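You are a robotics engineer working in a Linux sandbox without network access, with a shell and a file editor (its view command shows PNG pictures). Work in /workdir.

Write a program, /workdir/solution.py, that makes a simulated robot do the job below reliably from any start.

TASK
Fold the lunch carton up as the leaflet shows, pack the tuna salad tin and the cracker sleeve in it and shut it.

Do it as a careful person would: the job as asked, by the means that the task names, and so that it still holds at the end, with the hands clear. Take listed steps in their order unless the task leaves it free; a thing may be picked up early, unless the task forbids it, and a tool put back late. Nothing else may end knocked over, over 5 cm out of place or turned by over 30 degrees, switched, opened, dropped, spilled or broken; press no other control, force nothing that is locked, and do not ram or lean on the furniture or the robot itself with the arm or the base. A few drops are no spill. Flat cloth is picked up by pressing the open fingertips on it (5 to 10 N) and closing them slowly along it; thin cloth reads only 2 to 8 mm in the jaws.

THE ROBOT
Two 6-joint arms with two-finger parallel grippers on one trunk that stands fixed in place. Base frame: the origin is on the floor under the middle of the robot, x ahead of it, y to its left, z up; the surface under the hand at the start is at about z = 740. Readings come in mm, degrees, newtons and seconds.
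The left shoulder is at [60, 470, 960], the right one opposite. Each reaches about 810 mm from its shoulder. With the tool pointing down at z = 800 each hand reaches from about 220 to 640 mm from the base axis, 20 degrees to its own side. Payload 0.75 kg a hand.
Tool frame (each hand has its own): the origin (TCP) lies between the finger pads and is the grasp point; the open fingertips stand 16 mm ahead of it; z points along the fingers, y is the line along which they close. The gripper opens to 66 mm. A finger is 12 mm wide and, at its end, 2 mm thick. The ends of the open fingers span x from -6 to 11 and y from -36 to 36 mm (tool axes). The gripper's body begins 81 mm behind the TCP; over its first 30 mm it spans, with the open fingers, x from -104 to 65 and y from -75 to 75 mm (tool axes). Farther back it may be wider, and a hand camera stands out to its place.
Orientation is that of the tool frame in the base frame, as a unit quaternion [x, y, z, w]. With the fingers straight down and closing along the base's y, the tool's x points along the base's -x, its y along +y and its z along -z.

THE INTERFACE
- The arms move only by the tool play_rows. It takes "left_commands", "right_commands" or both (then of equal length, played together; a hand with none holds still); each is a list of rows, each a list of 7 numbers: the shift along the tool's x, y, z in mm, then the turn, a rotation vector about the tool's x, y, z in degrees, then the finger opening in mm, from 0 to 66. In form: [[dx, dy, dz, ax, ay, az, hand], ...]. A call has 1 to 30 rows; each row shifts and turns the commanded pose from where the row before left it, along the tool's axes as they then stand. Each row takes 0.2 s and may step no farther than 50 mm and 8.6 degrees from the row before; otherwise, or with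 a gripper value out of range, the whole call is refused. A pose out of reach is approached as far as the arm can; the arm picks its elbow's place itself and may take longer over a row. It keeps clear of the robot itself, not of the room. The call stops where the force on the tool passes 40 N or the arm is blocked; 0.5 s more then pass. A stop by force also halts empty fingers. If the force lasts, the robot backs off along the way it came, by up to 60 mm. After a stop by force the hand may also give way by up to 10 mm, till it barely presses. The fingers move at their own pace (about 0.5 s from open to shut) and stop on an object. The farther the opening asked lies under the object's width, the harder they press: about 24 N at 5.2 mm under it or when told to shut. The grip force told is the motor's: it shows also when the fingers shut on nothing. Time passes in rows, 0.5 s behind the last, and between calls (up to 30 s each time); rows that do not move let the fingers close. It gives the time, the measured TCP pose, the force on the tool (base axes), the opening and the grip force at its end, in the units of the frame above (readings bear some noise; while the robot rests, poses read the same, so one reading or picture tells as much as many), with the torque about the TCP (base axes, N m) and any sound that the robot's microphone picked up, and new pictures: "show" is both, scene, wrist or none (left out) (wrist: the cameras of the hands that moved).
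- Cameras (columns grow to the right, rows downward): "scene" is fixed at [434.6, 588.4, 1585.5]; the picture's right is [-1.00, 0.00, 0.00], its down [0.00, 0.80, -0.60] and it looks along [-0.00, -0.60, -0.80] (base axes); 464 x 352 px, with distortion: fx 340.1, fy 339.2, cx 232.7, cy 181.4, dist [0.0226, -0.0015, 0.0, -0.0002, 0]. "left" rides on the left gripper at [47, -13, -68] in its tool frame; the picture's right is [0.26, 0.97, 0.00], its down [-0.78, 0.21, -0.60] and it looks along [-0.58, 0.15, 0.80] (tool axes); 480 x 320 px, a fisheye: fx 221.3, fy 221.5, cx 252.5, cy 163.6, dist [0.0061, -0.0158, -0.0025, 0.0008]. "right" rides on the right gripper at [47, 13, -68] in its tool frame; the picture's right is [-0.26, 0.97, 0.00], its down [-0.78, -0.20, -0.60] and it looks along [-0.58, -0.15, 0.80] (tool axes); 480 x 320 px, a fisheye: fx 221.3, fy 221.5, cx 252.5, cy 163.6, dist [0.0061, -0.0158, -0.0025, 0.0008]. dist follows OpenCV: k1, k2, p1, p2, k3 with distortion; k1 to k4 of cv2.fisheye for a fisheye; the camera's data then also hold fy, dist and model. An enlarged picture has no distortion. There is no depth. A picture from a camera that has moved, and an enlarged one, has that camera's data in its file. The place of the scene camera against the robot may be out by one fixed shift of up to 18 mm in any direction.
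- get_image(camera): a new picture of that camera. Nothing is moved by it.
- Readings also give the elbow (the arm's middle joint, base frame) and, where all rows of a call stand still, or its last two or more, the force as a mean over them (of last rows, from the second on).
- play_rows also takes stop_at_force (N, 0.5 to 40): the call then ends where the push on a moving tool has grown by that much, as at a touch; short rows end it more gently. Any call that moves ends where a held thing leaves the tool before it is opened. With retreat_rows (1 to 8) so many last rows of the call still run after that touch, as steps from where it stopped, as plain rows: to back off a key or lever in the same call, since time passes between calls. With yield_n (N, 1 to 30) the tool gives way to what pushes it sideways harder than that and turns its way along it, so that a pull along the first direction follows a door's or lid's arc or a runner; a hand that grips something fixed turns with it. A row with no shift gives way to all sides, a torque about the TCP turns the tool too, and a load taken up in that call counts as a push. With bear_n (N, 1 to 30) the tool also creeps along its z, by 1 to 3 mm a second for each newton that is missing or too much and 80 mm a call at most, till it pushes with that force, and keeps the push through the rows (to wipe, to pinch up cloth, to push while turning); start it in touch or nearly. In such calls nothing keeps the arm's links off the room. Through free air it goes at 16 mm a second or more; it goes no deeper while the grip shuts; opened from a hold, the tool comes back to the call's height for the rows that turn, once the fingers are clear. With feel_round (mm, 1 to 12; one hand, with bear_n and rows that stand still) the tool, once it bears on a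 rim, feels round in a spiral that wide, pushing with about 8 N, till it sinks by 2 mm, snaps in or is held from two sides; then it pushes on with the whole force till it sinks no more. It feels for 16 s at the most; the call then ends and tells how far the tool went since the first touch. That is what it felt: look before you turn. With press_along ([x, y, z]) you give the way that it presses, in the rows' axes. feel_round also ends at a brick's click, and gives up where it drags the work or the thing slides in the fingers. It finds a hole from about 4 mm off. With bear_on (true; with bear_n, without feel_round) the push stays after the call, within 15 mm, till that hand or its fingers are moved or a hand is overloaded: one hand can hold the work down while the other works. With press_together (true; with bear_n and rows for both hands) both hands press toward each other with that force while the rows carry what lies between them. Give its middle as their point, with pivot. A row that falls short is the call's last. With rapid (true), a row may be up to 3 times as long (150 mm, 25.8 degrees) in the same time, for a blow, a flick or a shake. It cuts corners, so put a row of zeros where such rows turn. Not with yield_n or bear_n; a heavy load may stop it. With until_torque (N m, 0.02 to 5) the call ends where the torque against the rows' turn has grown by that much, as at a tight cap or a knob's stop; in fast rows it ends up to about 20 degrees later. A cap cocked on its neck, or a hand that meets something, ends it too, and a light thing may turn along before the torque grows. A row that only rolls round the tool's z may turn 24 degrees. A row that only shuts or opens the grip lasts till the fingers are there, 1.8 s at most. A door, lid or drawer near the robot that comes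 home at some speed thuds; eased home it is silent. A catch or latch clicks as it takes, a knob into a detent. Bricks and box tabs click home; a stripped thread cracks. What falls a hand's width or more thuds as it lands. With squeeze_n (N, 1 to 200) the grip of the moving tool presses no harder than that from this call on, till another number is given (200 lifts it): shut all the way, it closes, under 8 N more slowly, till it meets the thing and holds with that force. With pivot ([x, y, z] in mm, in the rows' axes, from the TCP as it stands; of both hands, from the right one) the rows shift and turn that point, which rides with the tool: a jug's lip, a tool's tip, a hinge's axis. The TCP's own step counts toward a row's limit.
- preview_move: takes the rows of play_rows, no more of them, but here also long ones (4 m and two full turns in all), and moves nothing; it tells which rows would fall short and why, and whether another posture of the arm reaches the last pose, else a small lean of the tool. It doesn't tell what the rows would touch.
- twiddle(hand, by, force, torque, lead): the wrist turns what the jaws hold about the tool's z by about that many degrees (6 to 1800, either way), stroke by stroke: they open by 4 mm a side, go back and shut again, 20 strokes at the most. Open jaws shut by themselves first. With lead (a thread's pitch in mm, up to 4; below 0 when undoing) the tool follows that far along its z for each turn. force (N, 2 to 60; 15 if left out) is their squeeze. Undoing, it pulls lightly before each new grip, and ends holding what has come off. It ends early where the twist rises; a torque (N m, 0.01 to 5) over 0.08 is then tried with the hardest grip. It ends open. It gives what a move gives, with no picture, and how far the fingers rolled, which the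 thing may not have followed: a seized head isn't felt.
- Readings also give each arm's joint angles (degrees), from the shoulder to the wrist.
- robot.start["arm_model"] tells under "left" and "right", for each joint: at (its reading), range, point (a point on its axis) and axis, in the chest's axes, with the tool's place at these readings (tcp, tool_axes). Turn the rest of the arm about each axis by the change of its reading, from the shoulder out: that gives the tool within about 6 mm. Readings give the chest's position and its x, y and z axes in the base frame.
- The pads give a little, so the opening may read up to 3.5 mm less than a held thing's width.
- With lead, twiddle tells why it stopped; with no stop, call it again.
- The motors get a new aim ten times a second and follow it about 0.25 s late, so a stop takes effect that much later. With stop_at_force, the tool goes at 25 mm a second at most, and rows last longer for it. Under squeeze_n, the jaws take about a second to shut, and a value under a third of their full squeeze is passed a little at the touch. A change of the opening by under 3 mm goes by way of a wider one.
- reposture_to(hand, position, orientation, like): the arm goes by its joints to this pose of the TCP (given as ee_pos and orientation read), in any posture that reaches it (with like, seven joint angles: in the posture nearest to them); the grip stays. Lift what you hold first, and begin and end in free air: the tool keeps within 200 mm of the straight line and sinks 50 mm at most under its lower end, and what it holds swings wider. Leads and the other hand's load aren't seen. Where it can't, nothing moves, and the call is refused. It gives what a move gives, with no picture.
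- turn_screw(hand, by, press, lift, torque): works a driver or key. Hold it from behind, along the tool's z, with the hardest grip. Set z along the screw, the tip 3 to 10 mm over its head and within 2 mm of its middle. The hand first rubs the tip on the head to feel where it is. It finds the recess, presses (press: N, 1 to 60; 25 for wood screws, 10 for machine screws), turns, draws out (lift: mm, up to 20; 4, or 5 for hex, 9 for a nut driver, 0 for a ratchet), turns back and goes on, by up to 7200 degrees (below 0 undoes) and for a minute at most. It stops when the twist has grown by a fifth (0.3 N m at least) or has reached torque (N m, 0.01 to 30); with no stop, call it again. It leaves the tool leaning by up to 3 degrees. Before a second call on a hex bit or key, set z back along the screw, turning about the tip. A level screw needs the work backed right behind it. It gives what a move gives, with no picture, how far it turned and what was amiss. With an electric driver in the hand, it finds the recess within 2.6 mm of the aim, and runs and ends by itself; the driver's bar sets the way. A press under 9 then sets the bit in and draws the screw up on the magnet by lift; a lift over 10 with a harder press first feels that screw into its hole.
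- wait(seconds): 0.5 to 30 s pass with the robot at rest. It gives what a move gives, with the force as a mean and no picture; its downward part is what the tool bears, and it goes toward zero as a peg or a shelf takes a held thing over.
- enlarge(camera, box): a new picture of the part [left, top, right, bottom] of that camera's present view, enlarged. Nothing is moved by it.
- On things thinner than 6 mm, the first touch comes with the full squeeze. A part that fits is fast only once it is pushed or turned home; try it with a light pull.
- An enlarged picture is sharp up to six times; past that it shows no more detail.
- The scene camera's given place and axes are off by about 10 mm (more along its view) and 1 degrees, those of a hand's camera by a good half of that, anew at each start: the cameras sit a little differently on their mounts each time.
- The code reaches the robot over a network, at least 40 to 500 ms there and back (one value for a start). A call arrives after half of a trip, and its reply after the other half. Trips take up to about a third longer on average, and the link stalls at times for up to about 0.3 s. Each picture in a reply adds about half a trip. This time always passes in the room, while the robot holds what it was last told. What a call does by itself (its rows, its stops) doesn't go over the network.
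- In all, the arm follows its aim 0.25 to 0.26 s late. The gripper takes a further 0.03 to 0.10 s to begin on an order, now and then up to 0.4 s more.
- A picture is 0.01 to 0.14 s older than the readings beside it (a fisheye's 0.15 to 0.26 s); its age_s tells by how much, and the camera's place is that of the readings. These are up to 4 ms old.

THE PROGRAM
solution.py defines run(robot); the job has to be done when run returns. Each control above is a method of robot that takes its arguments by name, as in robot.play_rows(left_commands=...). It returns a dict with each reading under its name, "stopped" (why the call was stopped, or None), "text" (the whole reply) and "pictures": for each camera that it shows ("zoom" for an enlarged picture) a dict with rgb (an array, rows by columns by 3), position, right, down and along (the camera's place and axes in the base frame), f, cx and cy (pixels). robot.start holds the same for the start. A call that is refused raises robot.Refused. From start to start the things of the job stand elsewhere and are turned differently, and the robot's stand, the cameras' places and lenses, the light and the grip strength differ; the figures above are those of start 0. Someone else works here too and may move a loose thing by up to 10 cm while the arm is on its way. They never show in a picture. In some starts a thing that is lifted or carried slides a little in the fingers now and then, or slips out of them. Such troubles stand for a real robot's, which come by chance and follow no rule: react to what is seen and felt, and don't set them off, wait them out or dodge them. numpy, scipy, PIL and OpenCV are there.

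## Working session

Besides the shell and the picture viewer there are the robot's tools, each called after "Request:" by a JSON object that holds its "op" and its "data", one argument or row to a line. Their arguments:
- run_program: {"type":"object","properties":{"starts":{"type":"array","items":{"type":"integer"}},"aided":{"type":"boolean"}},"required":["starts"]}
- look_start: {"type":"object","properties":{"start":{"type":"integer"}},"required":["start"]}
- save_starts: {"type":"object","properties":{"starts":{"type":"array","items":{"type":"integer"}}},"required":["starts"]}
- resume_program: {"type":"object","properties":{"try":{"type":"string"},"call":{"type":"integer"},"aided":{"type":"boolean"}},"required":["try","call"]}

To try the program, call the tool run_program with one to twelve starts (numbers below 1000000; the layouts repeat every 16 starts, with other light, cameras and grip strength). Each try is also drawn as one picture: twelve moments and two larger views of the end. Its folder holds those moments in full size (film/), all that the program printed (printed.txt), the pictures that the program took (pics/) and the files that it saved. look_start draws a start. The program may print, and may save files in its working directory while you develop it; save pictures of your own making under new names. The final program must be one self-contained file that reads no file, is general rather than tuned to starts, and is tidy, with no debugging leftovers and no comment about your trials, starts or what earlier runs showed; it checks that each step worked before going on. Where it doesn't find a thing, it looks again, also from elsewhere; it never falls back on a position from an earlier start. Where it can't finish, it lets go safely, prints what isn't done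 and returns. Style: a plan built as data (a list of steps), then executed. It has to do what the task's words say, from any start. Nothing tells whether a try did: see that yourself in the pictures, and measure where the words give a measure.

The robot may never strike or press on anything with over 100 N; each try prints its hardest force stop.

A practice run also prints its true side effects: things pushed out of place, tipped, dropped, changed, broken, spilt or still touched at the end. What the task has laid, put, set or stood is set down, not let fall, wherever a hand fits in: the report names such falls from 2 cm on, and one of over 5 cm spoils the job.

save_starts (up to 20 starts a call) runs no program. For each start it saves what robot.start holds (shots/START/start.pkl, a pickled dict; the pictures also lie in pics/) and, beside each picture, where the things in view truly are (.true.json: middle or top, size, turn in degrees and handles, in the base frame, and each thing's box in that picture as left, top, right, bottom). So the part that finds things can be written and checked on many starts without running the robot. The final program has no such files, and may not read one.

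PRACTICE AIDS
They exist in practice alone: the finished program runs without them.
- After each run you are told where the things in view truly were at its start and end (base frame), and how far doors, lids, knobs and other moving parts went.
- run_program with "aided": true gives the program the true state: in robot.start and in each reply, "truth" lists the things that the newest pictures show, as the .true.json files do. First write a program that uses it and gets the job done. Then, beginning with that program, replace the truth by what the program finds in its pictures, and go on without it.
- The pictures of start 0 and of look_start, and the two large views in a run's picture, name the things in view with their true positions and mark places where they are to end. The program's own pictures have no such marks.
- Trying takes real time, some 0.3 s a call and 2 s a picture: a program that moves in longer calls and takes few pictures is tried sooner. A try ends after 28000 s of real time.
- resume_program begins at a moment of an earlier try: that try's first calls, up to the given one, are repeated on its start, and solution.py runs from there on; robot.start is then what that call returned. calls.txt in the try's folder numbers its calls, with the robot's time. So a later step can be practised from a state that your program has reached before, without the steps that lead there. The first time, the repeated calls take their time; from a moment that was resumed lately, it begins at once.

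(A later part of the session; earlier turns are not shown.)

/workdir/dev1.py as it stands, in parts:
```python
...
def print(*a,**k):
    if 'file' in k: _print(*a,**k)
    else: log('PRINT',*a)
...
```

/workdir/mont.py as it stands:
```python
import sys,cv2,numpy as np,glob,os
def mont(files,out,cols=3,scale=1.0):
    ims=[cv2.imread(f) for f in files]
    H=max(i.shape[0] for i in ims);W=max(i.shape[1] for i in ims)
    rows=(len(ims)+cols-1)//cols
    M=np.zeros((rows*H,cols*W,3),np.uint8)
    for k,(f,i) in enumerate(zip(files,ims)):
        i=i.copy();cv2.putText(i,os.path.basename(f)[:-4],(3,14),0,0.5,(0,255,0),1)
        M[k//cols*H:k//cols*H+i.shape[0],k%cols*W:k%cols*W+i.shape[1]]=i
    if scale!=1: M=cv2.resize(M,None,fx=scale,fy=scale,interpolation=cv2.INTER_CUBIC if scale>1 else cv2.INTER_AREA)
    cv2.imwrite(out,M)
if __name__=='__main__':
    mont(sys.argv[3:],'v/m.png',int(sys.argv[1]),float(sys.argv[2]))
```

```bash
cd /workdir && cat src/c_vision.py
```

```text
# ------------------------------------------------------------------ vision
# One state vector holds all that is estimated: for each arm its joint offsets, its camera's mount and its
# base; the scene camera's error; the carton's x, y and heading; and the angle of every crease.

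ARM = {"left": slice(0, 15), "right": slice(15, 30)}
SCENE, PLACE, FOLDS = slice(30, 36), slice(36, 39), slice(39, 39 + len(NAMES))
ARM_DOUBT = [0.7, 0.6, 0.6, 2.2, 2.2, 2.2, 5, 5, 5, 0.4, 0.4, 0.4, 4, 4, 4]
CAMERA_DOUBT = 2 * ARM_DOUBT + [12, 12, 14, 1, 1, 1]
VIEW_DOUBT = np.array([0.5, 0.5, 0.5, 0.12, 0.12, 0.12])
BEARINGS = 12
ALL_PANELS = np.ones(len(NAMES), bool)


def sample(image, pixels):
    grid = pixels.reshape(len(pixels), -1, 2).astype(np.float32)
    return cv2.remap(image, grid[..., 0], grid[..., 1], cv2.INTER_LINEAR).reshape(*pixels.shape[:-1], -1)


def blur(image, width):
    return cv2.GaussianBlur(image, (0, 0), width)


def twists(axes, pivots, origin):
    """Shift of the origin and turn for one degree about each axis, as columns."""
    return np.r_[np.radians(np.cross(axes, origin - pivots)).T, axes.T]


def free_twists(axes, pivot, origin):
    """The same for a body that may shift along three axes and turn about them."""
    return np.c_[np.r_[axes, np.zeros((3, 3))], twists(axes.T, pivot, origin)]


def edge_strength(slopes, normal, raised):
    """How clearly card ends here: by its tint against the table and, where it is raised, by any shading."""
    across = slopes[..., 0::2] * normal[..., :1] + slopes[..., 1::2] * normal[..., 1:]
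    askew = abs(slopes[..., 0::2] * normal[..., 1:] - slopes[..., 1::2] * normal[..., :1]) / 2
    return np.maximum(np.maximum(-across[..., 0] - askew[..., 0], 0) / 0.02,
                      raised * (abs(across[..., 1]) - askew[..., 1]) / 0.04)


class View:
    """A picture, the joint angles that it was taken at, and its edges outside the robot's own parts."""

    def __init__(self, camera, picture, joints=None):
        self.camera, self.picture, self.joints = camera, picture, joints
        self.eye = np.array(picture["position"], float)
        self.axes = np.c_[picture["right"], picture["down"], picture["along"]]
        self.colour = np.log(blur(picture["rgb"].astype(np.float32), 0.7) + 12)
        red, green, blue = cv2.split(self.colour)
        robot = (red - blue < 0.3) & (red < 4.8)
        robot = cv2.morphologyEx(robot.astype(np.uint8), cv2.MORPH_OPEN, np.ones((6, 6)))
        self.clear = cv2.erode(1 - robot, np.ones((9, 9)), borderValue=0).astype(np.float32)
        self.slopes = np.dstack([cv2.Sobel(channel, -1, *way) * self.clear / 8
                                 for channel in (3 * green - 2 * red, green) for way in ((1, 0), (0, 1))])
        self.maps = np.array([[self.edge_map(2 * np.pi * k / BEARINGS, raised) for k in range(BEARINGS)]
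                              for raised in (0, 1)])

    def edge_map(self, bearing, raised):
        """At half size: how much more of an edge with this normal lies near each pixel than around it."""
        strength = edge_strength(self.slopes, np.float32([np.cos(bearing), np.sin(bearing)]), raised) ** 2
        strength = cv2.pyrDown(strength / (1 + strength))
        return np.pad((blur(strength, 0.9) - blur(strength, 5))[1:-1, 1:-1], 1)

    def pixels(self, local):
        """Where points given in the camera's axes show."""
        lens = self.picture
        k = lens.get("dist", np.zeros(5))
        radius = np.hypot(local[..., :1], local[..., 1:2]) + 1e-6
        if lens.get("model") == "fisheye":
            spread = np.minimum(np.arctan2(radius, local[..., 2:]), 1.5)
            spread = spread * np.polyval([*k[::-1], 1], spread ** 2)
        else:
            spread = radius / np.maximum(local[..., 2:], 1)
            spread = spread * np.polyval([k[4], k[1], k[0], 1], spread ** 2)
        return local[..., :2] * (spread / radius) * [lens["f"], lens.get("fy", lens["f"])] + [lens["cx"], lens["cy"]]

    def support(self, pixels, normal, raised):
        """The edge maps' values at these pixels."""
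        bearing = np.rint(np.arctan2(normal[:, 1], normal[:, 0]) * BEARINGS / 2 / np.pi).astype(int)
        cell = np.clip(np.rint(pixels / 2).astype(int), 0, np.array(self.maps.shape[:1:-1]) - 1)
        return self.maps[raised.astype(int), bearing % BEARINGS, cell[..., 1], cell[..., 0]]


def carton_frame(state):
    x, y, heading = state[PLACE]
    return turn(Z, heading), np.array([x, y, TABLE])


def camera_of(view, state):
    """True place and axes of a view's camera, and how each state entry moves the carton against it."""
    origin, motion = carton_frame(state)[1], np.zeros((6, len(state)))
    motion[:, PLACE] = np.eye(6)[:, [0, 1, 5]]
    if view.camera == "scene":
        motion[:, SCENE] = -free_twists(np.eye(3), view.eye, origin)
        return view.eye + state[SCENE][:3], turn(state[SCENE][3:], 1) @ view.axes, motion
    offsets, mount_shift, mount_turn, base = np.split(state[ARM[view.camera]], [6, 9, 12])
    read_tcp, read_tool = forward(view.camera, view.joints)[:2]
    tcp, tool, points, axes = forward(view.camera, view.joints + offsets)
    eye = tcp + base + tool @ ((view.eye - read_tcp) @ read_tool + mount_shift)
    motion[:, ARM[view.camera]] = -np.c_[twists(axes, points + base, origin),
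                                         free_twists(tool, eye, origin), np.eye(6, 3)]
    return eye, tool @ turn(mount_turn, 1) @ read_tool.T @ view.axes, motion


class Outline:
    """The carton's edges as they should show in a view."""

    def __init__(self, view, state):
        self.view, self.origin = view, carton_frame(state)[1]
        self.eye, self.axes, self.motion = camera_of(view, state)
        self.frames = panel_frames(state[FOLDS], *carton_frame(state))
        edges = visible_edges(self.eye, state[FOLDS], *self.frames)
        far = np.linalg.norm(edges[1] - self.eye, axis=1) > 70
        self.panel, self.point, along, out = (column[far] for column in edges)
        self.pixel = self.project(self.point)
        along, out = (self.project(self.point + way) - self.pixel for way in (along, out))
        self.tangent = unit(along)
        self.normal = self.tangent[:, ::-1] * [1, -1]
        self.normal *= np.sign((out * self.normal).sum(1, keepdims=True))
        self.length = np.minimum(np.linalg.norm(along, axis=1) / 0.75, 1)
        self.raised = self.point[:, 2] > TABLE + 8

    def project(self, points):
        return self.view.pixels((points - self.eye) @ self.axes)

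    def score(self, panels):
        return self.view.support(self.pixel, self.normal, self.raised) @ (self.length * panels[self.panel])

    def scores(self, changes, panels):
        """Scores of the given panels after each of many changes of the state that fold nothing."""
        pick = np.flatnonzero(panels[self.panel])[::3]
        twist = changes @ self.motion.T
        turns = Rotation.from_rotvec(twist[:, 3:], degrees=True).as_matrix()
        moved = (self.point[pick] - self.origin) @ turns.transpose(0, 2, 1) + self.origin + twist[:, None, :3]
        return self.view.support(self.project(moved), self.normal[pick], self.raised[pick]) @ self.length[pick]

    def offsets(self, width):
        """How far across each edge point the picture's edge lies, and how surely there is one."""
        steps = np.linspace(-3 * width - 1, 3 * width + 1, 19)
        line = self.pixel[:, None] + steps[:, None] * self.normal[:, None]
        slopes = sum(sample(self.view.slopes, line + k * self.tangent[:, None]) for k in (-1.5, 0, 1.5)) / 3
        odds = edge_strength(slopes, self.normal[:, None], self.raised[:, None]) ** 3
        odds = odds / (1 + odds * width ** 3 / 200) * np.exp(-steps ** 2 / 2 / width ** 2) * (steps[1] - steps[0])
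        total = odds.sum(1) + 1e-9
        return odds @ steps / total, total / (total + 3)

    def agreement(self):
        """Length of the edges that are found where they should be, and of all that are in clear view."""
        offset, sure = self.offsets(1.2)
        return np.array([sure * (abs(offset) < 1.5), sample(self.view.clear, self.pixel)[:, 0]]) @ self.length

    def equations(self, width):
        """Normal equations for the change of state that takes the outline to the picture's edges."""
        offset, sure = self.offsets(width)
        weight = self.length * sure / (1 + (2 * offset / width) ** 2) / width ** 2
        slope = np.stack([((self.project(self.point + 0.1 * way) - self.pixel) * self.normal).sum(1) / 0.1
                          for way in np.eye(3)], 1)
        by_twist = np.c_[slope, np.radians(np.cross(self.point - self.origin, slope))]
        rotations, shifts = self.frames
        creases = twists(np.einsum("nij,nj->ni", rotations, CREASE_AXIS),
                         np.einsum("nij,nj->ni", rotations, CREASE_POINT) + shifts, self.origin)
        rows = by_twist @ self.motion
        rows[:, FOLDS] = by_twist @ creases * CARRIED[self.panel]
        slack = by_twist @ free_twists(np.eye(3), self.eye, self.origin) * VIEW_DOUBT
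        weighed = weight[:, None] * rows
        weighed -= weight[:, None] * slack @ np.linalg.solve(slack.T * weight @ slack + np.eye(6), slack.T @ weighed)
        return weighed.T @ rows, weighed.T @ offset


def total_score(views, state, panels=ALL_PANELS):
    return sum(Outline(view, state).score(panels) for view in views)


def refine(views, state, prior, covariance, widths):
    """Draws the outline onto the pictures' edges, ever more narrowly; gives the state and its covariance."""
    for width in widths:
        information, pull = map(sum, zip(*(Outline(view, state).equations(width) for view in views)))
        posterior = covariance @ np.linalg.inv(np.eye(len(state)) + information @ covariance)
        state = prior + posterior @ (1.3 * pull + information @ (state - prior))
    return state, posterior


def best_places(views, state, covariance, draws, panels, count):
    """The best few of many states drawn around this one, with the folds left as they are."""
    random, outlines = np.random.default_rng(0), [Outline(view, state) for view in views]
    values, vectors = np.linalg.eigh(covariance[:FOLDS.start, :FOLDS.start])
    spread = np.pad((vectors * np.sqrt(abs(values)))[:, values > 1e-6].T, ((0, 0), (0, len(NAMES))))

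    def drawn(centre, reach, size):
        changes = centre + random.uniform(-reach, reach, (size, len(spread))) @ spread
        scores = sum(outline.scores(changes, panels) for outline in outlines)
        return scores.max(), changes[scores.argmax()]

    found = [drawn(drawn(0, 2, 400)[1], 4 / draws ** (1 / 3), 100) for _ in range(draws // 400)]
    return [state + change for _, change in sorted(found, key=lambda pair: -pair[0])[:count]]


def best_fold(views, state, crease, prior, doubt, panels):
    """The state with one crease at the angle that suits the pictures best."""
    options = []
    for angle in np.arange(max(prior - 2.5 * doubt, -21), min(prior + 2.5 * doubt, 130), 3):
        option = state.copy()
        option[FOLDS][crease] = angle
        options.append((total_score(views, option, panels) - 0.1 * ((angle - prior) / doubt) ** 2, option))
    return max(options, key=lambda pair: pair[0])[1]


class World:
    """What is known of the arms' errors and of the carton."""

    def __init__(self):
        self.state = np.zeros(FOLDS.stop)
        self.state[PLACE] = 360, 0, 0

    def tool(self, hand, q):
        errors = self.state[ARM[hand]]
        tcp, axes = forward(hand, q + errors[:6])[:2]
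        return tcp + errors[12:], axes

    def postures(self, hand, tcp, axes):
        errors = self.state[ARM[hand]]
        q, astray = inverse(hand, tcp - errors[12:], axes)
        return q - errors[:6], astray

    def agreement(self, views, state):
        found, shown = sum(Outline(view, state).agreement() for view in views)
        return found / max(shown, 40)

    def calibrate(self, views):
        """Learns the arms' and cameras' errors from pictures of the flat blank; gives the views that fit."""
        doubt = np.diag(np.r_[CAMERA_DOUBT, 20, 20, 2, np.zeros(len(NAMES))] ** 2)
        state, covariance, fitting = self.state, doubt, []
        for view in 2 * views:
            if view not in fitting:
                starts = [state] + best_places([view], state, covariance, 4000, ALL_PANELS, 4)
                fits = [refine([view], start, state, covariance, (5, 4, 3, 3, 2, 2, 1.5, 1.2)) for start in starts]
                fit = max(fits, key=lambda fit: total_score([view], fit[0]))
                if self.agreement([view], fit[0]) > 0.4:
                    state, covariance = fit
                    fitting.append(view)
        if fitting:
            self.state = refine(fitting, state, self.state, doubt, (2, 1.5, 1.2, 1.2, 1.2))[0]
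        return fitting

    def locate(self, views, reach, doubts):
        """Finds the carton within reach mm and the angles of its creases, given how doubtful each is."""
        prior, loose = self.state, doubts > 6
        covariance = np.diag(np.r_[np.zeros(PLACE.start), reach / 2, reach / 2, reach / 5, doubts] ** 2)
        starts = best_places(views, prior, covariance, max(1200, int(5 * reach ** 2)), CARRIED @ loose == 0, 3)
        steady = covariance * np.r_[np.ones(FOLDS.start), ~loose]
        fits = [refine(views, start, prior, steady, (3, 2, 1.5))[0] for start in [prior] + starts]
        state = max(fits, key=lambda fit: total_score(views, fit))
        for crease in np.flatnonzero(loose):
            loose[crease] = False
            state = best_fold(views, state, crease, prior[FOLDS][crease], doubts[crease], CARRIED @ loose == 0)
        state = refine(views, state, prior, covariance, (3, 2, 2, 1.5, 1.2, 1.2))[0]
        return state, self.agreement(views, state)


Item = namedtuple("Item", "name size blue")
TIN, SLEEVE = Item("tuna salad tin", (82, 52, 18), True), Item("cracker sleeve", (80, 48, 18), False)


def likeness(view, item):
    """For each pixel: 1 on the item's colour, -1 on wood or card, about 0 on pale print, glare and the robot."""
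    red, green, blue = cv2.split(view.colour)
    wood = (view.clear > 0) & (red - blue > 0.3)
    yellow, ruddy, light = (channel - np.median(channel[wood]) for channel in (green - blue, red - green, green))
    own = np.clip((blue - red - 0.3 if item.blue else np.minimum(yellow - 0.17, light + 0.9)) / 0.08, -1, 1)
    pale = np.clip(np.minimum(light - 0.2, -2 * ruddy - 0.05) / 0.08, -1, 0.2)
    like = np.maximum(own, pale)
    return np.where(like > 0, like, like * view.clear)


def box_outline(view, camera, item, axes, centre):
    """Silhouette of an item in a view."""
    grid = np.stack(np.meshgrid(*[np.linspace(-0.5, 0.5, n) for n in (7, 5, 2)]), -1).reshape(-1, 3)
    points = (grid * item.size) @ axes.T + centre
    return cv2.convexHull(view.pixels((points - camera[0]) @ camera[1]).astype(np.float32))[:, 0]


def fit_box(view, camera, item, placed, start):
    """The numbers for which placed(numbers) covers the item's pixels best, and how well it does (to 1)."""
    sums = np.cumsum(likeness(view, item), axis=1)

    def cover(numbers):
        corners = box_outline(view, camera, item, *placed(numbers))
        sides = np.roll(corners, -1, 0) - corners
        points = corners[:, None] + np.linspace(0.05, 0.95, 10)[:, None] * sides[:, None] - [0.5, 0]
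        points[..., 0] = np.minimum(points[..., 0], sums.shape[1] - 1)
        return sample(sums, points)[..., 0].mean(1) @ sides[:, 1], cv2.contourArea(corners) + 1

    best = minimize(lambda numbers: -cover(numbers)[0], start, method="Nelder-Mead",
                    options={"initial_simplex": start + 5 * np.eye(4, 3), "xatol": 0.1, "fatol": 1}).x
    return best, np.divide(*cover(best))


def item_lying(view, camera, item, height, middle, reach):
    """x, y and heading of an item that lies at this height within reach of the middle, and how sure that is."""
    span = np.arange(-reach - 60, reach + 60, 3.0)
    ground = np.stack(np.meshgrid(span + middle[0], span + middle[1], [height + item.size[2] / 2]), -1)[:, :, 0]
    plan = sample(likeness(view, item), view.pixels((ground - camera[0]) @ camera[1]))[..., 0]
    stencil = np.stack(np.meshgrid(*2 * [np.arange(-60, 61, 3.0)]), -1)
    options = []
    for heading in range(-90, 90, 10):
        outside = (abs(stencil @ turn(Z, heading)[:2, :2]) - np.array(item.size[:2]) / 2).max(-1)
        _, match, _, (column, row) = cv2.minMaxLoc(
            cv2.matchTemplate(plan, np.float32(1.5 * (outside < 0) - 0.5 * (outside < 15)), cv2.TM_CCORR))
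        options.append((match, *ground[row + 20, column + 20, :2], heading))
    return fit_box(view, camera, item, lambda n: (turn(Z, n[2]), [*n[:2], ground[0, 0, 2]]), max(options)[1:])
```

```bash
cd /workdir && cat src/d_motion.py dev1.py
```

```text
# ------------------------------------------------------------------ motion

FINGERTIP = np.array([2.0, 0.0, 16.0])
JOINT_LAG = np.array([0.25, 0.65, 0.41, 0.18, 0.05, 0.4])      # degrees that friction holds a joint back
JOINT_SAG = np.array([0.0, 0.17, 0.25, 0.9, 0.45, 0.0])        # degrees per N m of the arm's own weight
JOINT_STIFFNESS = np.array([1.7, 4.6, 4.1, 1.6, 1.7, 0.18])    # N m per degree
OPEN = 66.0


def sag(hand, q):
    """How far the joints droop under the arm's weight."""
    _, axes, points, joint_axes = forward(hand, q)
    torques = np.cross(joint_axes, points[3] + 47 * axes[:, 2] - points) @ (-9.3 * Z)
    torques[1] += np.cross(joint_axes[1], points[2] - points[1]) @ (-8.9 * Z)
    return JOINT_SAG * torques / 1000


class Pose:
    """Point between the fingertips, tool axes, finger opening and the force to push with."""

    def __init__(self, tip, axes, gap, push=(0, 0, 0)):
        self.tip, self.axes, self.gap, self.push = np.array(tip, float), axes, gap, np.array(push, float)

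    def but(self, shift=(0, 0, 0), gap=None, push=(0, 0, 0)):
        return Pose(self.tip + shift, self.axes, self.gap if gap is None else gap, push)

    def back(self, distance, gap=None):
        return self.but(-distance * self.axes[:, 2], gap)

    def toward(self, other, share):
        axes = self.axes @ turn(rotvec(self.axes.T @ other.axes), share)
        return Pose(self.tip + share * (other.tip - self.tip), axes, other.gap,
                    self.push + share * (other.push - self.push))


class Arms:
    """Moves the fingertips to true poses, allowing for the arms' errors and their joints' lag."""

    def __init__(self, robot, world):
        self.robot, self.world, self.reply = robot, world, robot.start
        self.command, self.aimed, self.goal, self.entry, self.rolls = {}, {}, {}, {}, {}
        self.lead = {hand: np.zeros(6) for hand in HANDS}
        self.trim = {hand: np.zeros(6) for hand in HANDS}
        self.gap = {hand: min(OPEN, self.opening(hand)) for hand in HANDS}
        self.clicks = 0
        self.anchor()
        self.drop_goals()

    def joints(self, hand):
        return joints_of(self.reply, hand)

    def opening(self, hand):
        return self.reply[hand + "_finger_gap"]

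    def pose(self, hand):
        tcp, axes = self.world.tool(hand, self.joints(hand))
        return Pose(tcp + axes @ FINGERTIP, axes, self.gap[hand])

    def miss(self, hand):
        return self.pose(hand).tip - self.goal[hand].tip

    def note(self, reply):
        self.reply = reply
        self.clicks += "click" in reply["text"]

    def wait(self, seconds):
        self.note(self.robot.wait(seconds=seconds))

    def anchor(self):
        """Commands the present poses outright, so that later rows count from known ones."""
        for hand in HANDS:
            q = self.joints(hand)
            tcp, axes = self.command[hand] = forward(hand, q - sag(hand, q))[:2]
            with suppress(self.robot.Refused):
                self.note(self.robot.reposture_to(
                    hand=hand, position=tcp.tolist(), orientation=Rotation.from_matrix(axes).as_quat().tolist(),
                    like=list(self.reply[hand + "_joint angles"])))

    def drop_goals(self):
        self.entry.clear()
        for hand in HANDS:
            self.aimed[hand], self.goal[hand], self.rolls[hand] = self.joints(hand), self.pose(hand), JOINT_RANGE[3]

    def ways(self, hand, poses):
        """For each pose, the joint angles along the straight way to it.

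        Of all the wrist's courses, this is the calmest: where the wrist is almost straight, the tool points a
        little astray rather than the forearm swinging round.
        """
        free = hand in self.entry
        q = self.entry.pop(hand, self.aimed[hand])[None]
        cost, layers, ends = np.zeros(1), [], [0]
        for begin, end in zip([self.goal[hand], *poses], poses):
            length = np.linalg.norm(rotvec(begin.axes.T @ end.axes)) / 10 + np.linalg.norm(end.tip - begin.tip) / 80
            for share in np.linspace(0, 1, 2 if free else int(length) + 2)[1:]:
                pose, last = begin.toward(end, share), q
                q, astray = self.world.postures(hand, pose.tip - pose.axes @ FINGERTIP, pose.axes)
                roll, spin = (abs(q[:, None, k] - last[:, k]) for k in (3, 5))
                total = cost + (np.maximum(roll, spin) / 2 if free else 0.03 * roll ** 2 + 1e6 * (spin > 180))
                room = np.minimum(q - JOINT_RANGE[:, 0], JOINT_RANGE[:, 1] - q)
                cost = (total.min(1) + astray ** 2 + np.maximum(35 - room[:, 3:].min(1), 0) * (4 if free else 1)
                        + 1e6 * ((room.min(1) < 0) | (astray > 14)))
                layers.append((q, total.argmin(1)))
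            free = False
            ends.append(len(layers))
        cost += 2 * astray ** 2 + 5 * abs(q[:, 3] - np.clip(q[:, 3], *self.rolls[hand]))
        if cost.min() > 1e6:
            raise Trouble(f"the {hand} hand can't work at {poses[-1].tip.round()}")
        track, best = [self.aimed[hand]], cost.argmin()
        for q, links in reversed(layers):
            track.insert(1, q[best])
            best = links[best]
        return [np.array(track[first:last + 1]) for first, last in zip(ends, ends[1:])]

    def choose_wrist(self, hand, *poses):
        """Picks the wrist's posture for work through these poses; it changes over on the way to its next pose."""
        self.entry[hand], self.rolls[hand] = self.aimed[hand], JOINT_RANGE[3]
        track = np.vstack(self.ways(hand, poses))[1:]
        self.entry[hand], self.rolls[hand] = track[0], (track[:, 3].min() - 35, track[:, 3].max() + 35)

    def stations(self, hand, way, begin, end, count):
        """Joint angles and poses that take the tip along a straight line while the wrist goes its way."""
        for share in np.arange(1, count + 1) / count:
            pose = begin.toward(end, share)
            q = np.array([np.interp(share, np.linspace(0, 1, len(way)), angles) for angles in way.T])
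            for _ in range(4):
                tcp, axes = self.world.tool(hand, q)
                points, joint_axes = forward(hand, q)[2:]
                levers = np.cross(joint_axes[:3], pose.tip - points[:3]).T
                q[:3] += np.degrees(np.linalg.solve(levers, pose.tip - tcp - axes @ FINGERTIP))
            yield q, pose

    def row(self, hand, q, pose):
        """The row that commands these joint angles, plus what it takes to push as the pose asks."""
        self.lead[hand] = np.clip(self.lead[hand] + 4 * (q - self.aimed[hand]), -JOINT_LAG, JOINT_LAG)
        tcp, axes, points, joint_axes = forward(hand, q)
        torques = np.cross(joint_axes, tcp + axes @ FINGERTIP - points) @ pose.push / 1000
        tcp, axes = forward(hand, q + self.lead[hand] + self.trim[hand] - sag(hand, q)
                            + torques / JOINT_STIFFNESS)[:2]
        last_tcp, last_axes = self.command[hand]
        self.command[hand], self.aimed[hand], self.goal[hand] = (tcp, axes), q, pose
        if abs(pose.gap - self.gap[hand]) > 3:
            self.gap[hand] = min(pose.gap, OPEN)
        return [float(x) for x in (*((tcp - last_tcp) @ last_axes), *rotvec(last_axes.T @ axes), self.gap[hand])]

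    def play(self, tracks, **options):
        """Plays the hands' stations. Card that slides out of the fingers stops a call, but not the move."""
        while any(tracks.values()):
            rows = {hand + "_commands": [self.row(hand, *station) for station in track[:30]]
                    for hand, track in tracks.items()}
            size = np.array(list(rows.values()))
            rapid = (np.linalg.norm(size[..., :3], axis=-1).max() > 49
                     or np.linalg.norm(size[..., 3:6], axis=-1).max() > 8.5)
            self.note(self.robot.play_rows(**rows, **options, **({"rapid": True} if rapid else {})))
            slid = re.search(r"stopped in row (\d+).*left the tool", self.reply["text"])
            short = max(map(float, re.findall(r"short by ([\d.]+) mm", self.reply["text"])), default=0)
            if self.reply["stopped"] or short > 12:
                reason = self.reply["stopped"] or "out of reach"
                self.anchor()
                if not slid:
                    self.drop_goals()
                    raise Trouble(reason)
            tracks = {hand: track[min(int(slid[1]), len(track) - 1) if slid else 30:] for hand, track in tracks.items()}
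            if slid:
                count = max(map(len, tracks.values()))
                tracks = {hand: tracks.get(hand, count * [(self.aimed[hand], self.goal[hand])]) for hand in HANDS}

    def move(self, paths, step=35.0, **options):
        """Moves hands through their poses, the n-th poses of both together, by step mm a row."""
        length = max(map(len, paths.values()))
        legs, tracks = {}, {hand: [] for hand in paths}
        for hand, path in paths.items():
            path = [*path, *length * path[-1:]][:length]
            legs[hand] = list(zip(self.ways(hand, path), [self.goal[hand], *path], path))
        for together in zip(*legs.values()):
            count = max(max(np.linalg.norm(end.tip - begin.tip) / step, abs(np.diff(way.T)).max() * (len(way) - 1) / 7)
                        for way, begin, end in together)
            for hand, leg in zip(paths, together):
                tracks[hand] += self.stations(hand, *leg, int(count) + 1)
        self.play(tracks, **options)

    def go(self, hand, *poses, **options):
        self.move({hand: poses}, **options)

    def travel(self, poses):
        """Takes hands through free air to a pose each."""
        for hand, pose in poses.items():
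            self.choose_wrist(hand, pose)
        if poses:
            self.move({hand: [pose] for hand, pose in poses.items()})

    def settle(self, hand):
        """Nudges a free hand on until it reads at its goal."""
        for _ in range(3):
            if np.linalg.norm(self.miss(hand)) < 1:
                break
            error = self.aimed[hand] - self.joints(hand)
            onward = np.sign(error) == np.sign(self.lead[hand])
            turning = ~onward & (abs(error) > 0.12)
            self.trim[hand] = (self.trim[hand] + error * onward) * ~turning
            self.lead[hand][turning] = (np.sign(error) * JOINT_LAG)[turning]
            self.play({hand: [(self.aimed[hand], self.goal[hand])]})
        self.trim[hand] = np.zeros(6)


# ---- development wrapper
import pickle,base64,sys,traceback,time,zlib
np.set_printoptions(precision=1,suppress=True,linewidth=200)
OPT=__OPT__
CKPT=__CKPT__
SH={'front':'F','back':'B','lid':'L','tuck':'T'}
def sh(n): return SH.get(n) or ''.join(w[0] for w in n.split())
TN={'front':'front wall','back':'back wall','lid':'lid','tuck':'tuck flap'}
for _h in HANDS: TN.update({f'{_h} {a}':f'{_h} {b}' for a,b in (('front ear','front ear'),('back ear','back ear'),('outer','outer wall'),('top','wall top'),('inner','inner wall'),('wing','lid wing'))})
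def log(*a):
    with open('log.txt','a') as f: print(*a,file=f)
def save(name,x):
    with open(name,'ab') as f: pickle.dump(x,f)
class Spy:
    def __init__(s,r): s.r=r;s.start=r.start;s.Refused=r.Refused;s.n=0;s.T={};s.t=0
    def __getattr__(s,k):
        def f(**kw):
            s.n+=1
            try: r=getattr(s.r,k)(**kw)
            except s.Refused as e: log('  REFUSED',k,str(e)[:150]);raise
            s.T.update({t['name']:t for t in r.get('truth',[])} if r.get('pictures') else {});s.t=r.get('time',s.t)
            ex=[l.replace('out of reach, approached as far as the arm can','OOR')[:150 if 'reach' in l else 70] for l in r['text'].split('\n') if not l.startswith(('time','left_','right_','chest')) and 'joints allow' not in l and 'stops so' not in l]
            if ex and (k in('play_rows','wait') or 'heard' in r['text']): log('   TEXT',s.n,where(),ex)
            return r
        return f
def where():
    f=sys._getframe(2)
    while f.f_back and f.f_code.co_name in ('f','play','move','go','settle','braced','look','_look','wait','view','_move','_view'): f=f.f_back
    return f'{f.f_code.co_name}:{f.f_lineno-f.f_code.co_firstlineno}'
def true_state(job):
    T=job.robot.T;x=np.full(FOLDS.stop,np.nan)
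    M={'front wall':(-48.9,0),'back wall':(48.9,0),'left outer wall':(0,83.3),'right outer wall':(0,-83.3)}
    a=[complex(*v) for k,v in M.items() if 'lunch carton '+k in T];b=[complex(*T['lunch carton '+k]['pivot'][:2]) for k in M if 'lunch carton '+k in T]
    if 'lunch carton' in T:
        t=T['lunch carton'];a+=[30,-30];b+=[complex(*t['centre'][:2])+k*np.exp(1j*np.radians((t['yaw']+180)%180-90)) for k in (30,-30)]
    if len(a)>1:
        a=np.array(a);b=np.array(b);w=((b-b.mean())*(a-a.mean()).conj()).sum();w/=abs(w);o=b.mean()-w*a.mean()
        g=getattr(job,'gauge',(1,0));o=o*g[0]+g[1];x[PLACE]=o.real,o.imag,np.degrees(np.angle(w*g[0]))
    for n,t in TN.items():
        if 'lunch carton '+t in T: x[FOLDS][NAMES.index(n)]=T['lunch carton '+t]['now']
    return x
_locate=World.locate
def locate(w,views,reach,doubts):
    job=JOB[0];t0=time.process_time();out=_locate(w,views,reach,doubts);st,ag=out[:2];x=true_state(job)
    if views[0].camera!='scene' and not hasattr(job,'gauge') and not np.isnan(x[36]):
        g=np.exp(1j*np.radians(st[38]-x[38]));job.gauge=g,complex(*st[36:38])-g*complex(*x[36:38]);x=true_state(job)
    save('looks.pkl',dict(n=job.robot.n,where=where(),step=STEP[0],prior=w.state.copy(),reach=reach,doubts=doubts,truth=x,views=[(v.camera,v.picture,v.joints) for v in views],tilt=job.robot.T.get('lunch carton',{}).get('tilt')))
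    e=st-x;fs=[]
    for k,n in enumerate(NAMES):
        t,m=x[FOLDS][k],st[FOLDS][k]
        if doubts[k]>6 or abs(t-m)>5 or n in SH and abs(m)>4 or abs(t-LAST.get(n,0))>5: fs.append(f'{sh(n)}={m:.0f}'+('' if abs(t-m)<2 else f'({t:.0f})'))
        if t==t: LAST[n]=t
    log('  LOOK',job.robot.n,st[PLACE],'err',e[PLACE],'ag %.2f'%ag,'tilt',job.robot.T.get('lunch carton',{}).get('tilt'),*fs,'WIDE'*(reach>50))
    if OPT.get('override') and views[0].camera!='scene': return (np.where(np.isnan(x),st,x),1,*out[2:])
    return out
World.locate=locate;LAST={};JOB=[];STEP=['']
_look=Job.look
def look(s,*a,**k): s.robot.T={};return _look(s,*a,**k)
Job.look=look
_vw=Job.view
def _view(s,h):
    v=_vw(s,h)
    if sys._getframe(1).f_code.co_name not in('look','<listcomp>'): save('views.pkl',dict(n=s.robot.n,where=where(),step=STEP[0],state=s.world.state.copy(),view=(h,v.picture,v.joints),T=dict(s.robot.T),gauge=getattr(s,'gauge',(1,0)),gap=s.opening(h)))
    return v
Job.view=_view
_sight=sight_item
def sight_item(job,item,*a):
    job.robot.T={};p=_sight(job,item,*a);t=job.robot.T.get(item.name);e=''
    if t:
        g=getattr(job,'gauge',(1,0));o=complex(*t['centre'][:2])*g[0]+g[1];e=np.array([o.real,o.imag,(t['yaw']+90)%180-90,t['centre'][2],t['tilt']])
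    log('  ITEM',job.robot.n,item.name[:4],p,e);return p
_mv=Arms.move
def _move(s,paths,*a,**k):
    if where() in OPT.get('split','').split(','):
        while max(map(len,paths.values()))>2:
            _mv(s,{h:p[:2] for h,p in paths.items()},*a,**k);peek(s,*paths);log('      miss',*[x for h in paths for x in(s.miss(h)@turn(Z,s.heading),s.opening(h))]);paths={h:p[2:] or p[-1:] for h,p in paths.items()}
    _mv(s,paths,*a,**k)
    for h in paths:
        R=turn(Z,s.heading);m=s.miss(h)@R
        with open('moves.txt','a') as f: print(s.robot.n,where(),h[0],'at',(s.pose(h).tip-s.at(0,0,0))@R,'miss',m,'F',np.array(s.reply[h+'_contact_force'])@R,'g',s.opening(h),'BRANCH'*int(abs(s.joints(h)[3]-s.aimed[h][3])>45),file=f)
    w=where()
    if any(w.startswith(p) for p in OPT.get('peek',())): peek(s,*paths)
Arms.move=_move
def peek(job,*hs):
    job.robot.T={}
    for h in (OPT.get('cam') or hs[:1]): job.robot.get_image(camera=h)
    x=true_state(job);log('   PEEK',job.robot.n,where(),x[PLACE],job.robot.T.get('lunch carton',{}).get('tilt'),*[f'z{sh(n)}={job.robot.T["lunch carton "+TN[n]]["centre"][2]-740:.0f}' for n in NAMES if (n[-5:] in('inner','outer') and 'raise_side' in where() or n[-4:] in('tuck','wing','back') and 'raise_back' in where()) and 'lunch carton '+TN[n] in job.robot.T],*[f'{sh(n)}={t:.0f}' for n,t in zip(NAMES,x[FOLDS]) if abs(t-LAST.get(n,0))>2]);LAST.update({n:t for n,t in zip(NAMES,x[FOLDS]) if abs(t-LAST.get(n,0))>2})
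_print=print
def print(*a,**k):
    if 'file' in k: _print(*a,**k)
    else: log('PRINT',*a)
KEEP='command aimed goal lead trim roll gap clicks holds middle gauge reply'.split()
def run(robot):
    robot=Spy(robot);first=0
    if CKPT:
        c=pickle.loads(zlib.decompress(base64.b64decode(CKPT)));job=Job.__new__(Job);job.robot=robot;job.world=World();job.world.state=c.pop('state');robot.n=c.pop('n');first=[s.name for s in PLAN].index(c.pop('step'));LAST.update(c.pop('last'))
        job.__dict__.update(c);job.goal={h:Pose(*g) for h,g in c['goal'].items()}
    else: job=Job(robot)
    JOB.append(job)
    for step in PLAN[first:]:
        c={k:v for k,v in job.__dict__.items() if k not in('robot','world')};c['goal']={h:(p.tip,p.axes,p.gap,p.push) for h,p in job.goal.items()};c['reply']={k:v for k,v in job.reply.items() if k not in('pictures','truth')}
        save('ckpt.pkl',dict(c,state=job.world.state,n=robot.n,step=step.name,last=LAST));STEP[0]=step.name
        log('STEP',step.name,robot.n,robot.t)
        if OPT.get('until') and OPT['until'] in step.name: return
        if OPT.get('once'):
            try: carry_out(job,step)
            except Trouble as e: log('FAILED',e);return
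        elif not attempt(job,step): log('FAILED',step.name);return
    log('DONE',robot.n,robot.t)
```

```bash
cd /workdir && grep -n -A40 "STEP fold the tuck" runs/079_start4/log.txt | cut -c1-220 | head -60; grep -A22 "STEP shut" runs/079_start9/log.txt | cut -c1-220; grep shut_lid runs/079_start4/moves.txt | head -9; echo; grep shut_lid runs/079_start9/moves.txt; python3 mont.py 2 1.3 runs/079_start4/pics/{673_left,675_right,680_left,681_right}.png
```

```text
75:STEP fold the tuck flap 588 1086.8
76-  LOOK 604 [351.7  29.4  -2.2] err [-0.5  1.4 -0.3] ag 0.69 tilt 0 F=86 B=85 T=47 
77-STEP shut the lid 604 1115.3
78-  LOOK 610 [351.6  26.4  -2.7] err [-0.6  0.4 -0.2] ag 0.71 tilt 0 F=86(nan) B=85(nan) T=49 li=74(85) 
79-  LOOK 618 [352.3  26.1  -2.4] err [-0.2 -0.9 -0.2] ag 0.73 tilt 0 F=88 B=85 T=49 
80-   PEEK 624 shut_lid:28 [349.2  28.2  -0.5] 0 B=91 L=63 T=122
81-   PEEK 629 shut_lid:30 [348.2  22.   -0.7] 0 L=68 T=118
82-  LOOK 637 [347.9  25.7  -0.7] err [-0.   2.5  0.1] ag 0.65 tilt 0 F=88(nan) B=91(nan) L=87(61) T=80(104) 
83-PRINT Trying to shut the lid: the lid crease stands at 61 degrees
84-  LOOK 645 [347.   23.8  -1.1] err [-0.9  0.6 -0.3] ag 0.65 tilt 0 F=88(nan) B=95(nan) L=60 T=106(nan) 
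85-  LOOK 649 [347.2  23.4  -0.7] err [-0.7  0.2  0.1] ag 0.65 tilt 0 F=88(nan) B=96(nan) L=57(61) T=108(nan) 
86-  LOOK 658 [349.2  24.7  -1.9] err [ 1.1  1.7 -0.9] ag 0.69 tilt 0 F=88(86) B=94(91) L=59(61) T=108(104) 
87-   PEEK 663 shut_lid:28 [348.1  23.   -1. ] 0 L=78 T=98
88-   PEEK 668 shut_lid:30 [348.1  23.8  -1. ] 0 L=91 T=88
89-  LOOK 676 [343.5  23.   -1.5] err [ 0.1 -0.2  0. ] ag 0.69 tilt 0 F=84(nan) B=90(nan) L=95(nan) T=63(nan) 
90-PRINT Trying to shut the lid: the tuck crease stands at 63 degrees
91-  LOOK 684 [343.4  23.   -1.5] err [-0.1 -0.2 -0. ] ag 0.72 tilt 0 F=84(nan) B=89(nan) L=96(nan) T=77(nan) 
92-  LOOK 688 [343.4  22.7  -1.6] err [ 0.  -0.4 -0.1] ag 0.71 tilt 0 F=84(nan) B=89(nan) L=96(nan) T=77(nan) 
93-  LOOK 696 [343.4  24.3  -1.7] err [ 0.1  1.1 -0.3] ag 0.68 tilt 0 F=84 B=89(87) L=96(84) T=80(92) 
94-   TEXT 698 shut_lid:27 ['stopped in row 9 (left hand): the force on the tool passed its limit a']
95-PRINT Trying to shut the lid: stopped in row 9 (left hand): the force on the tool passed its limit at 40 N (the readings are from after the stop); the commanded pose is now the measured one
96-FAILED shut the lid
STEP shut the lid 651 1038.8
  LOOK 657 [356.   25.1  -2. ] err [ 0.4  1.7 -0.3] ag 0.72 tilt 0 F=87(nan) B=85(nan) T=48 
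  LOOK 666 [355.4  24.2  -2. ] err [-0.1  0.8 -0.5] ag 0.72 tilt 0 F=88 B=85 T=49 
   PEEK 672 shut_lid:28 [355.5  23.4  -1.6] 0 B=91 L=75 T=105
   PEEK 677 shut_lid:30 [354.6  24.2  -1.8] 0 L=92 T=88
  LOOK 685 [353.6  23.7  -1.9] err [ 0.3 -0.7  0.1] ag 0.77 tilt 0 F=84(nan) B=86(nan) L=91(nan) T=87(nan) 
DONE 685 1111.6
619 shut_lid:26 l at [ 60.9 -19.5 189.9] miss [-0.8  0.5  2.2] F [ 1.3 -0.5  2.7] g 45.9 
620 shut_lid:27 l at [ 44.5 -18.4 152.5] miss [2.4 1.6 3. ] F [1.9 0.8 6.8] g 46.2 
622 shut_lid:28 l at [-14.7 -19.6  80.1] miss [10.6  0.4  7.7] F [0.1 1.9 3.6] g 46.6 
627 shut_lid:30 l at [-18.8 -24.9  81.7] miss [ 8.4 -4.9 15.3] F [-6.3  8.9 16.5] g 49.2 
631 shut_lid:32 l at [-21.7 -25.7  74.2] miss [ 5.5 -5.7  7.8] F [ 1.2 -2.8  5.5] g 60.7 
632 shut_lid:33 l at [-26.6 -18.5 132.9] miss [ 0.6  1.5 -3.5] F [-0.5  1.5 -4.3] g 60.3 
659 shut_lid:26 l at [-32.5 -14.7  80. ] miss [ 0.3  5.3 -0.4] F [-1.5  3.6  2.7] g 46.2 
660 shut_lid:27 l at [-26.3 -17.9  79.7] miss [2.5 2.1 0.9] F [-4.8  6.3  3.4] g 46.2 
661 shut_lid:28 l at [-26.7 -22.3  73.3] miss [-1.4 -2.3  0.9] F [-4.6  5.4  3.9] g 45.9 

667 shut_lid:26 l at [ 64.1 -21.9 193.2] miss [ 0.2 -1.9  5.4] F [ 8.2 -6.5  2.7] g 45.9 
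668 shut_lid:27 l at [ 43.1 -20.8 153.1] miss [-0.5 -0.8  3.3] F [0.1 0.9 4.9] g 46.1 
670 shut_lid:28 l at [-23.4 -23.7  76.4] miss [ 1.9 -3.7  4.1] F [-3.7  5.6  6.3] g 47.1 
675 shut_lid:30 l at [-26.6 -22.9  67.8] miss [ 0.6 -2.9  1.4] F [-4.9  5.   5.5] g 45.9 
679 shut_lid:32 l at [-25.1 -22.7  68.1] miss [ 2.1 -2.7  1.7] F [-2.4  4.3  2.3] g 59.4 
680 shut_lid:33 l at [-25.6 -20.2 133.7] miss [ 1.6 -0.2 -2.7] F [-0.1  0.4 -4.9] g 59.5 
```

View /workdir/v/m.png

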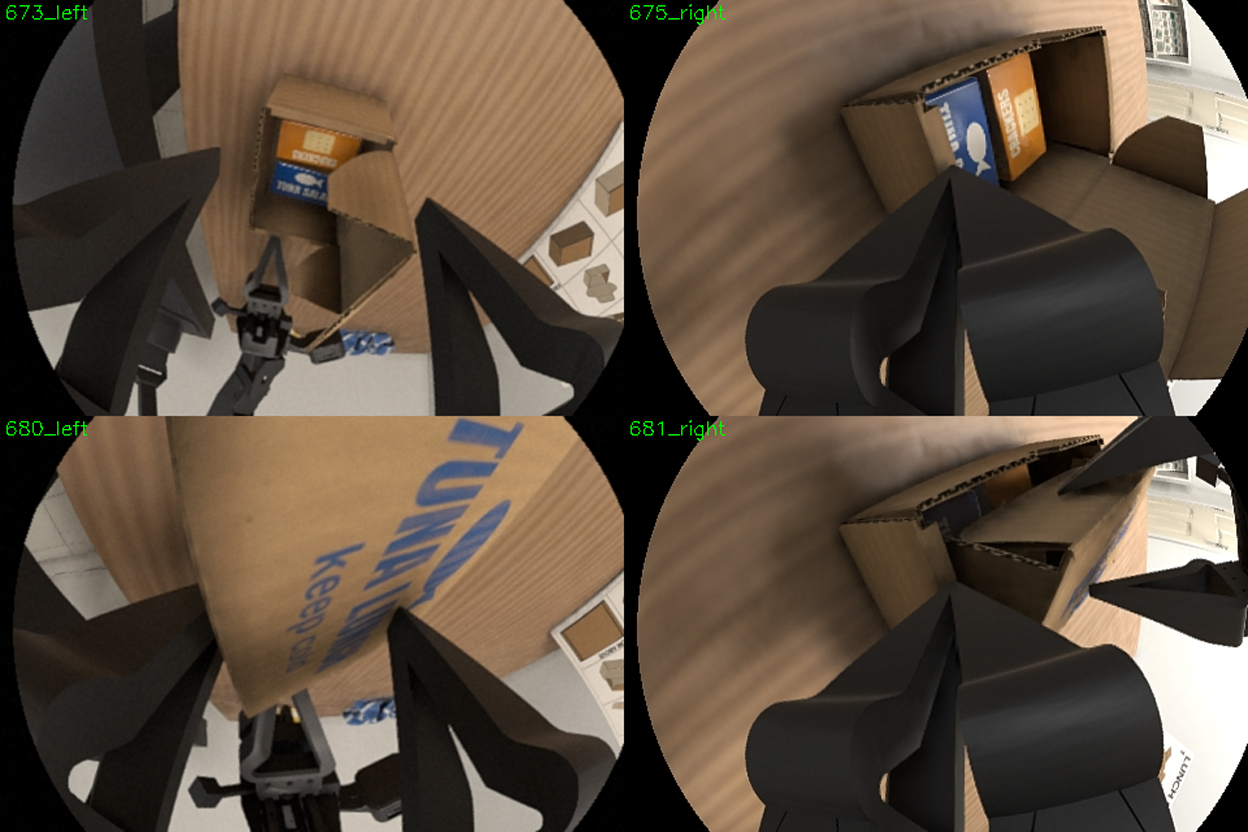

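```bash
cd /workdir && ls runs/079_start4/pics | sed -n '/^67[0-9]/,/^70[0-9]/p' | grep png | tr '\n' ' '; python3 -c "
import cv2,glob
a=cv2.imread('runs/079_start4/pics/681_right.png')[0:170,150:450]
fs=sorted(glob.glob('runs/079_start9/pics/7*_right.png'));print(fs)
b=cv2.imread(fs[-3])[0:170,150:450]
cv2.imwrite('v/m.png',cv2.resize(cv2.vconcat([a,b]),None,fx=3,fy=3,interpolation=cv2.INTER_CUBIC))"
```

```text
673_left.png 675_right.png 680_left.png 681_right.png 685_left.png 686_right.png 693_left.png 695_right.png ['runs/079_start9/pics/704_right.png', 'runs/079_start9/pics/710_right.png', 'runs/079_start9/pics/719_right.png', 'runs/079_start9/pics/726_right.png', 'runs/079_start9/pics/731_right.png', 'runs/079_start9/pics/739_right.png']
```

View /workdir/v/m.png

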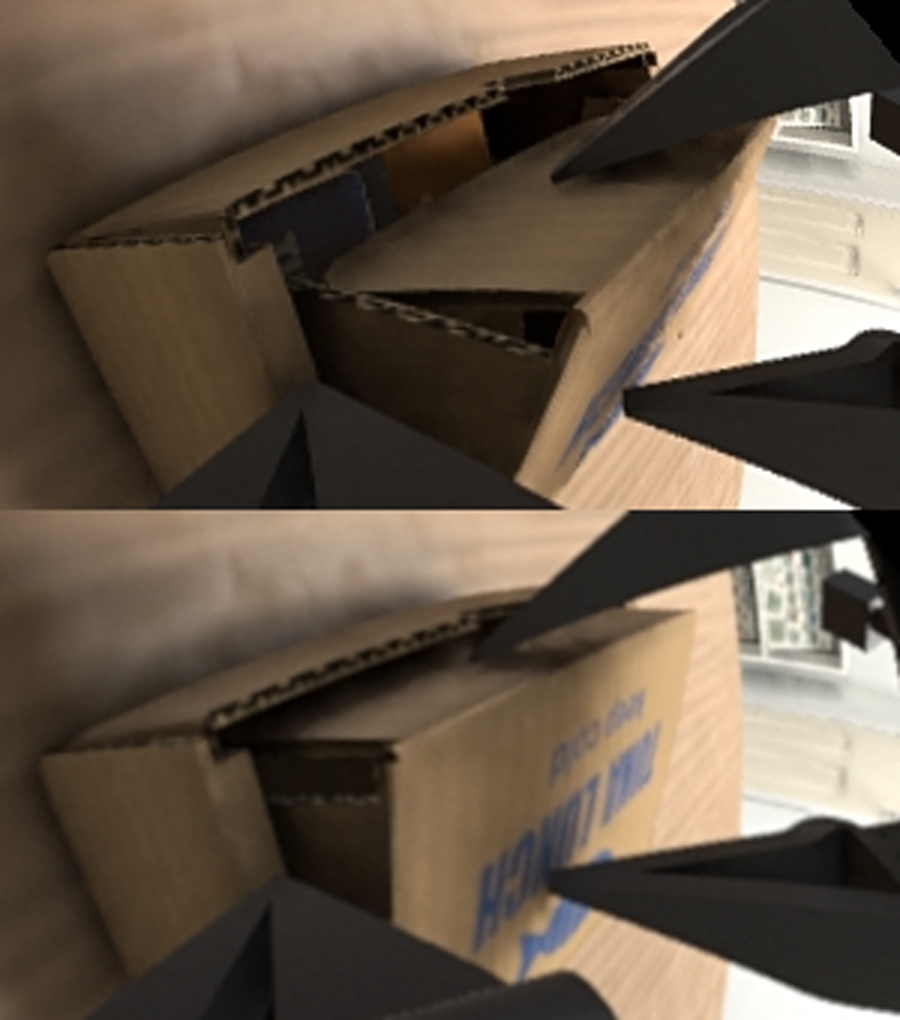

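```bash
cd /workdir && cat lk.py | head -40; python3 lk.py 079_4:637,676 raw s=1.3
```

```text
"""lk.py run:n[,n..] ... [raw] [est] [s=scale] -> v/m.png with model overlay (truth by default)"""
import sys,mk1,glob
exec(mk1.source())
def getlooks(r): return mk1.loadall(glob.glob(f'runs/{r}*/looks.pkl')[0])
def draw(v,st,sc,raw=False):
    im=cv2.resize(v.picture['rgb'],None,fx=sc,fy=sc,interpolation=cv2.INTER_CUBIC)
    if not raw:
        o=Outline(v,st);off,sure=o.offsets(1.2)
        for p,a,b in zip(o.pixel,off,sure): cv2.circle(im,tuple(np.rint((p+.5)*sc-.5).astype(int).tolist()),1 if sc>1.2 else 0,(0,255,0) if b>.5 and abs(a)<1.5 else (255,0,0),-1)
    return im
if __name__=='__main__':
    sc=float(([a[2:] for a in sys.argv if a[:2]=='s=']+[1.3])[0]);rows=[]
    for a in sys.argv[1:]:
        if ':' not in a: continue
        r,ns=a.split(':');L=getlooks(r.replace('_','_start'))
        for n in ns.split(','):
            l=[l for l in L if l['n']==int(n)][0];V=[View(*v) for v in l['views']];st=np.where(np.isnan(l['truth']),l['prior'],l['truth'])
            if 'est' in sys.argv: w=World();w.state=l['prior'];st=w.locate(V,l['reach'],l['doubts'])[0]
            rows.append(np.hstack([draw(v,st,sc,'raw' in sys.argv) for v in V]))
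    W=max(r.shape[1] for r in rows)
    cv2.imwrite('v/m.png',np.vstack([np.pad(r,((0,0),(0,W-r.shape[1]),(0,0))) for r in rows])[...,::-1])
```

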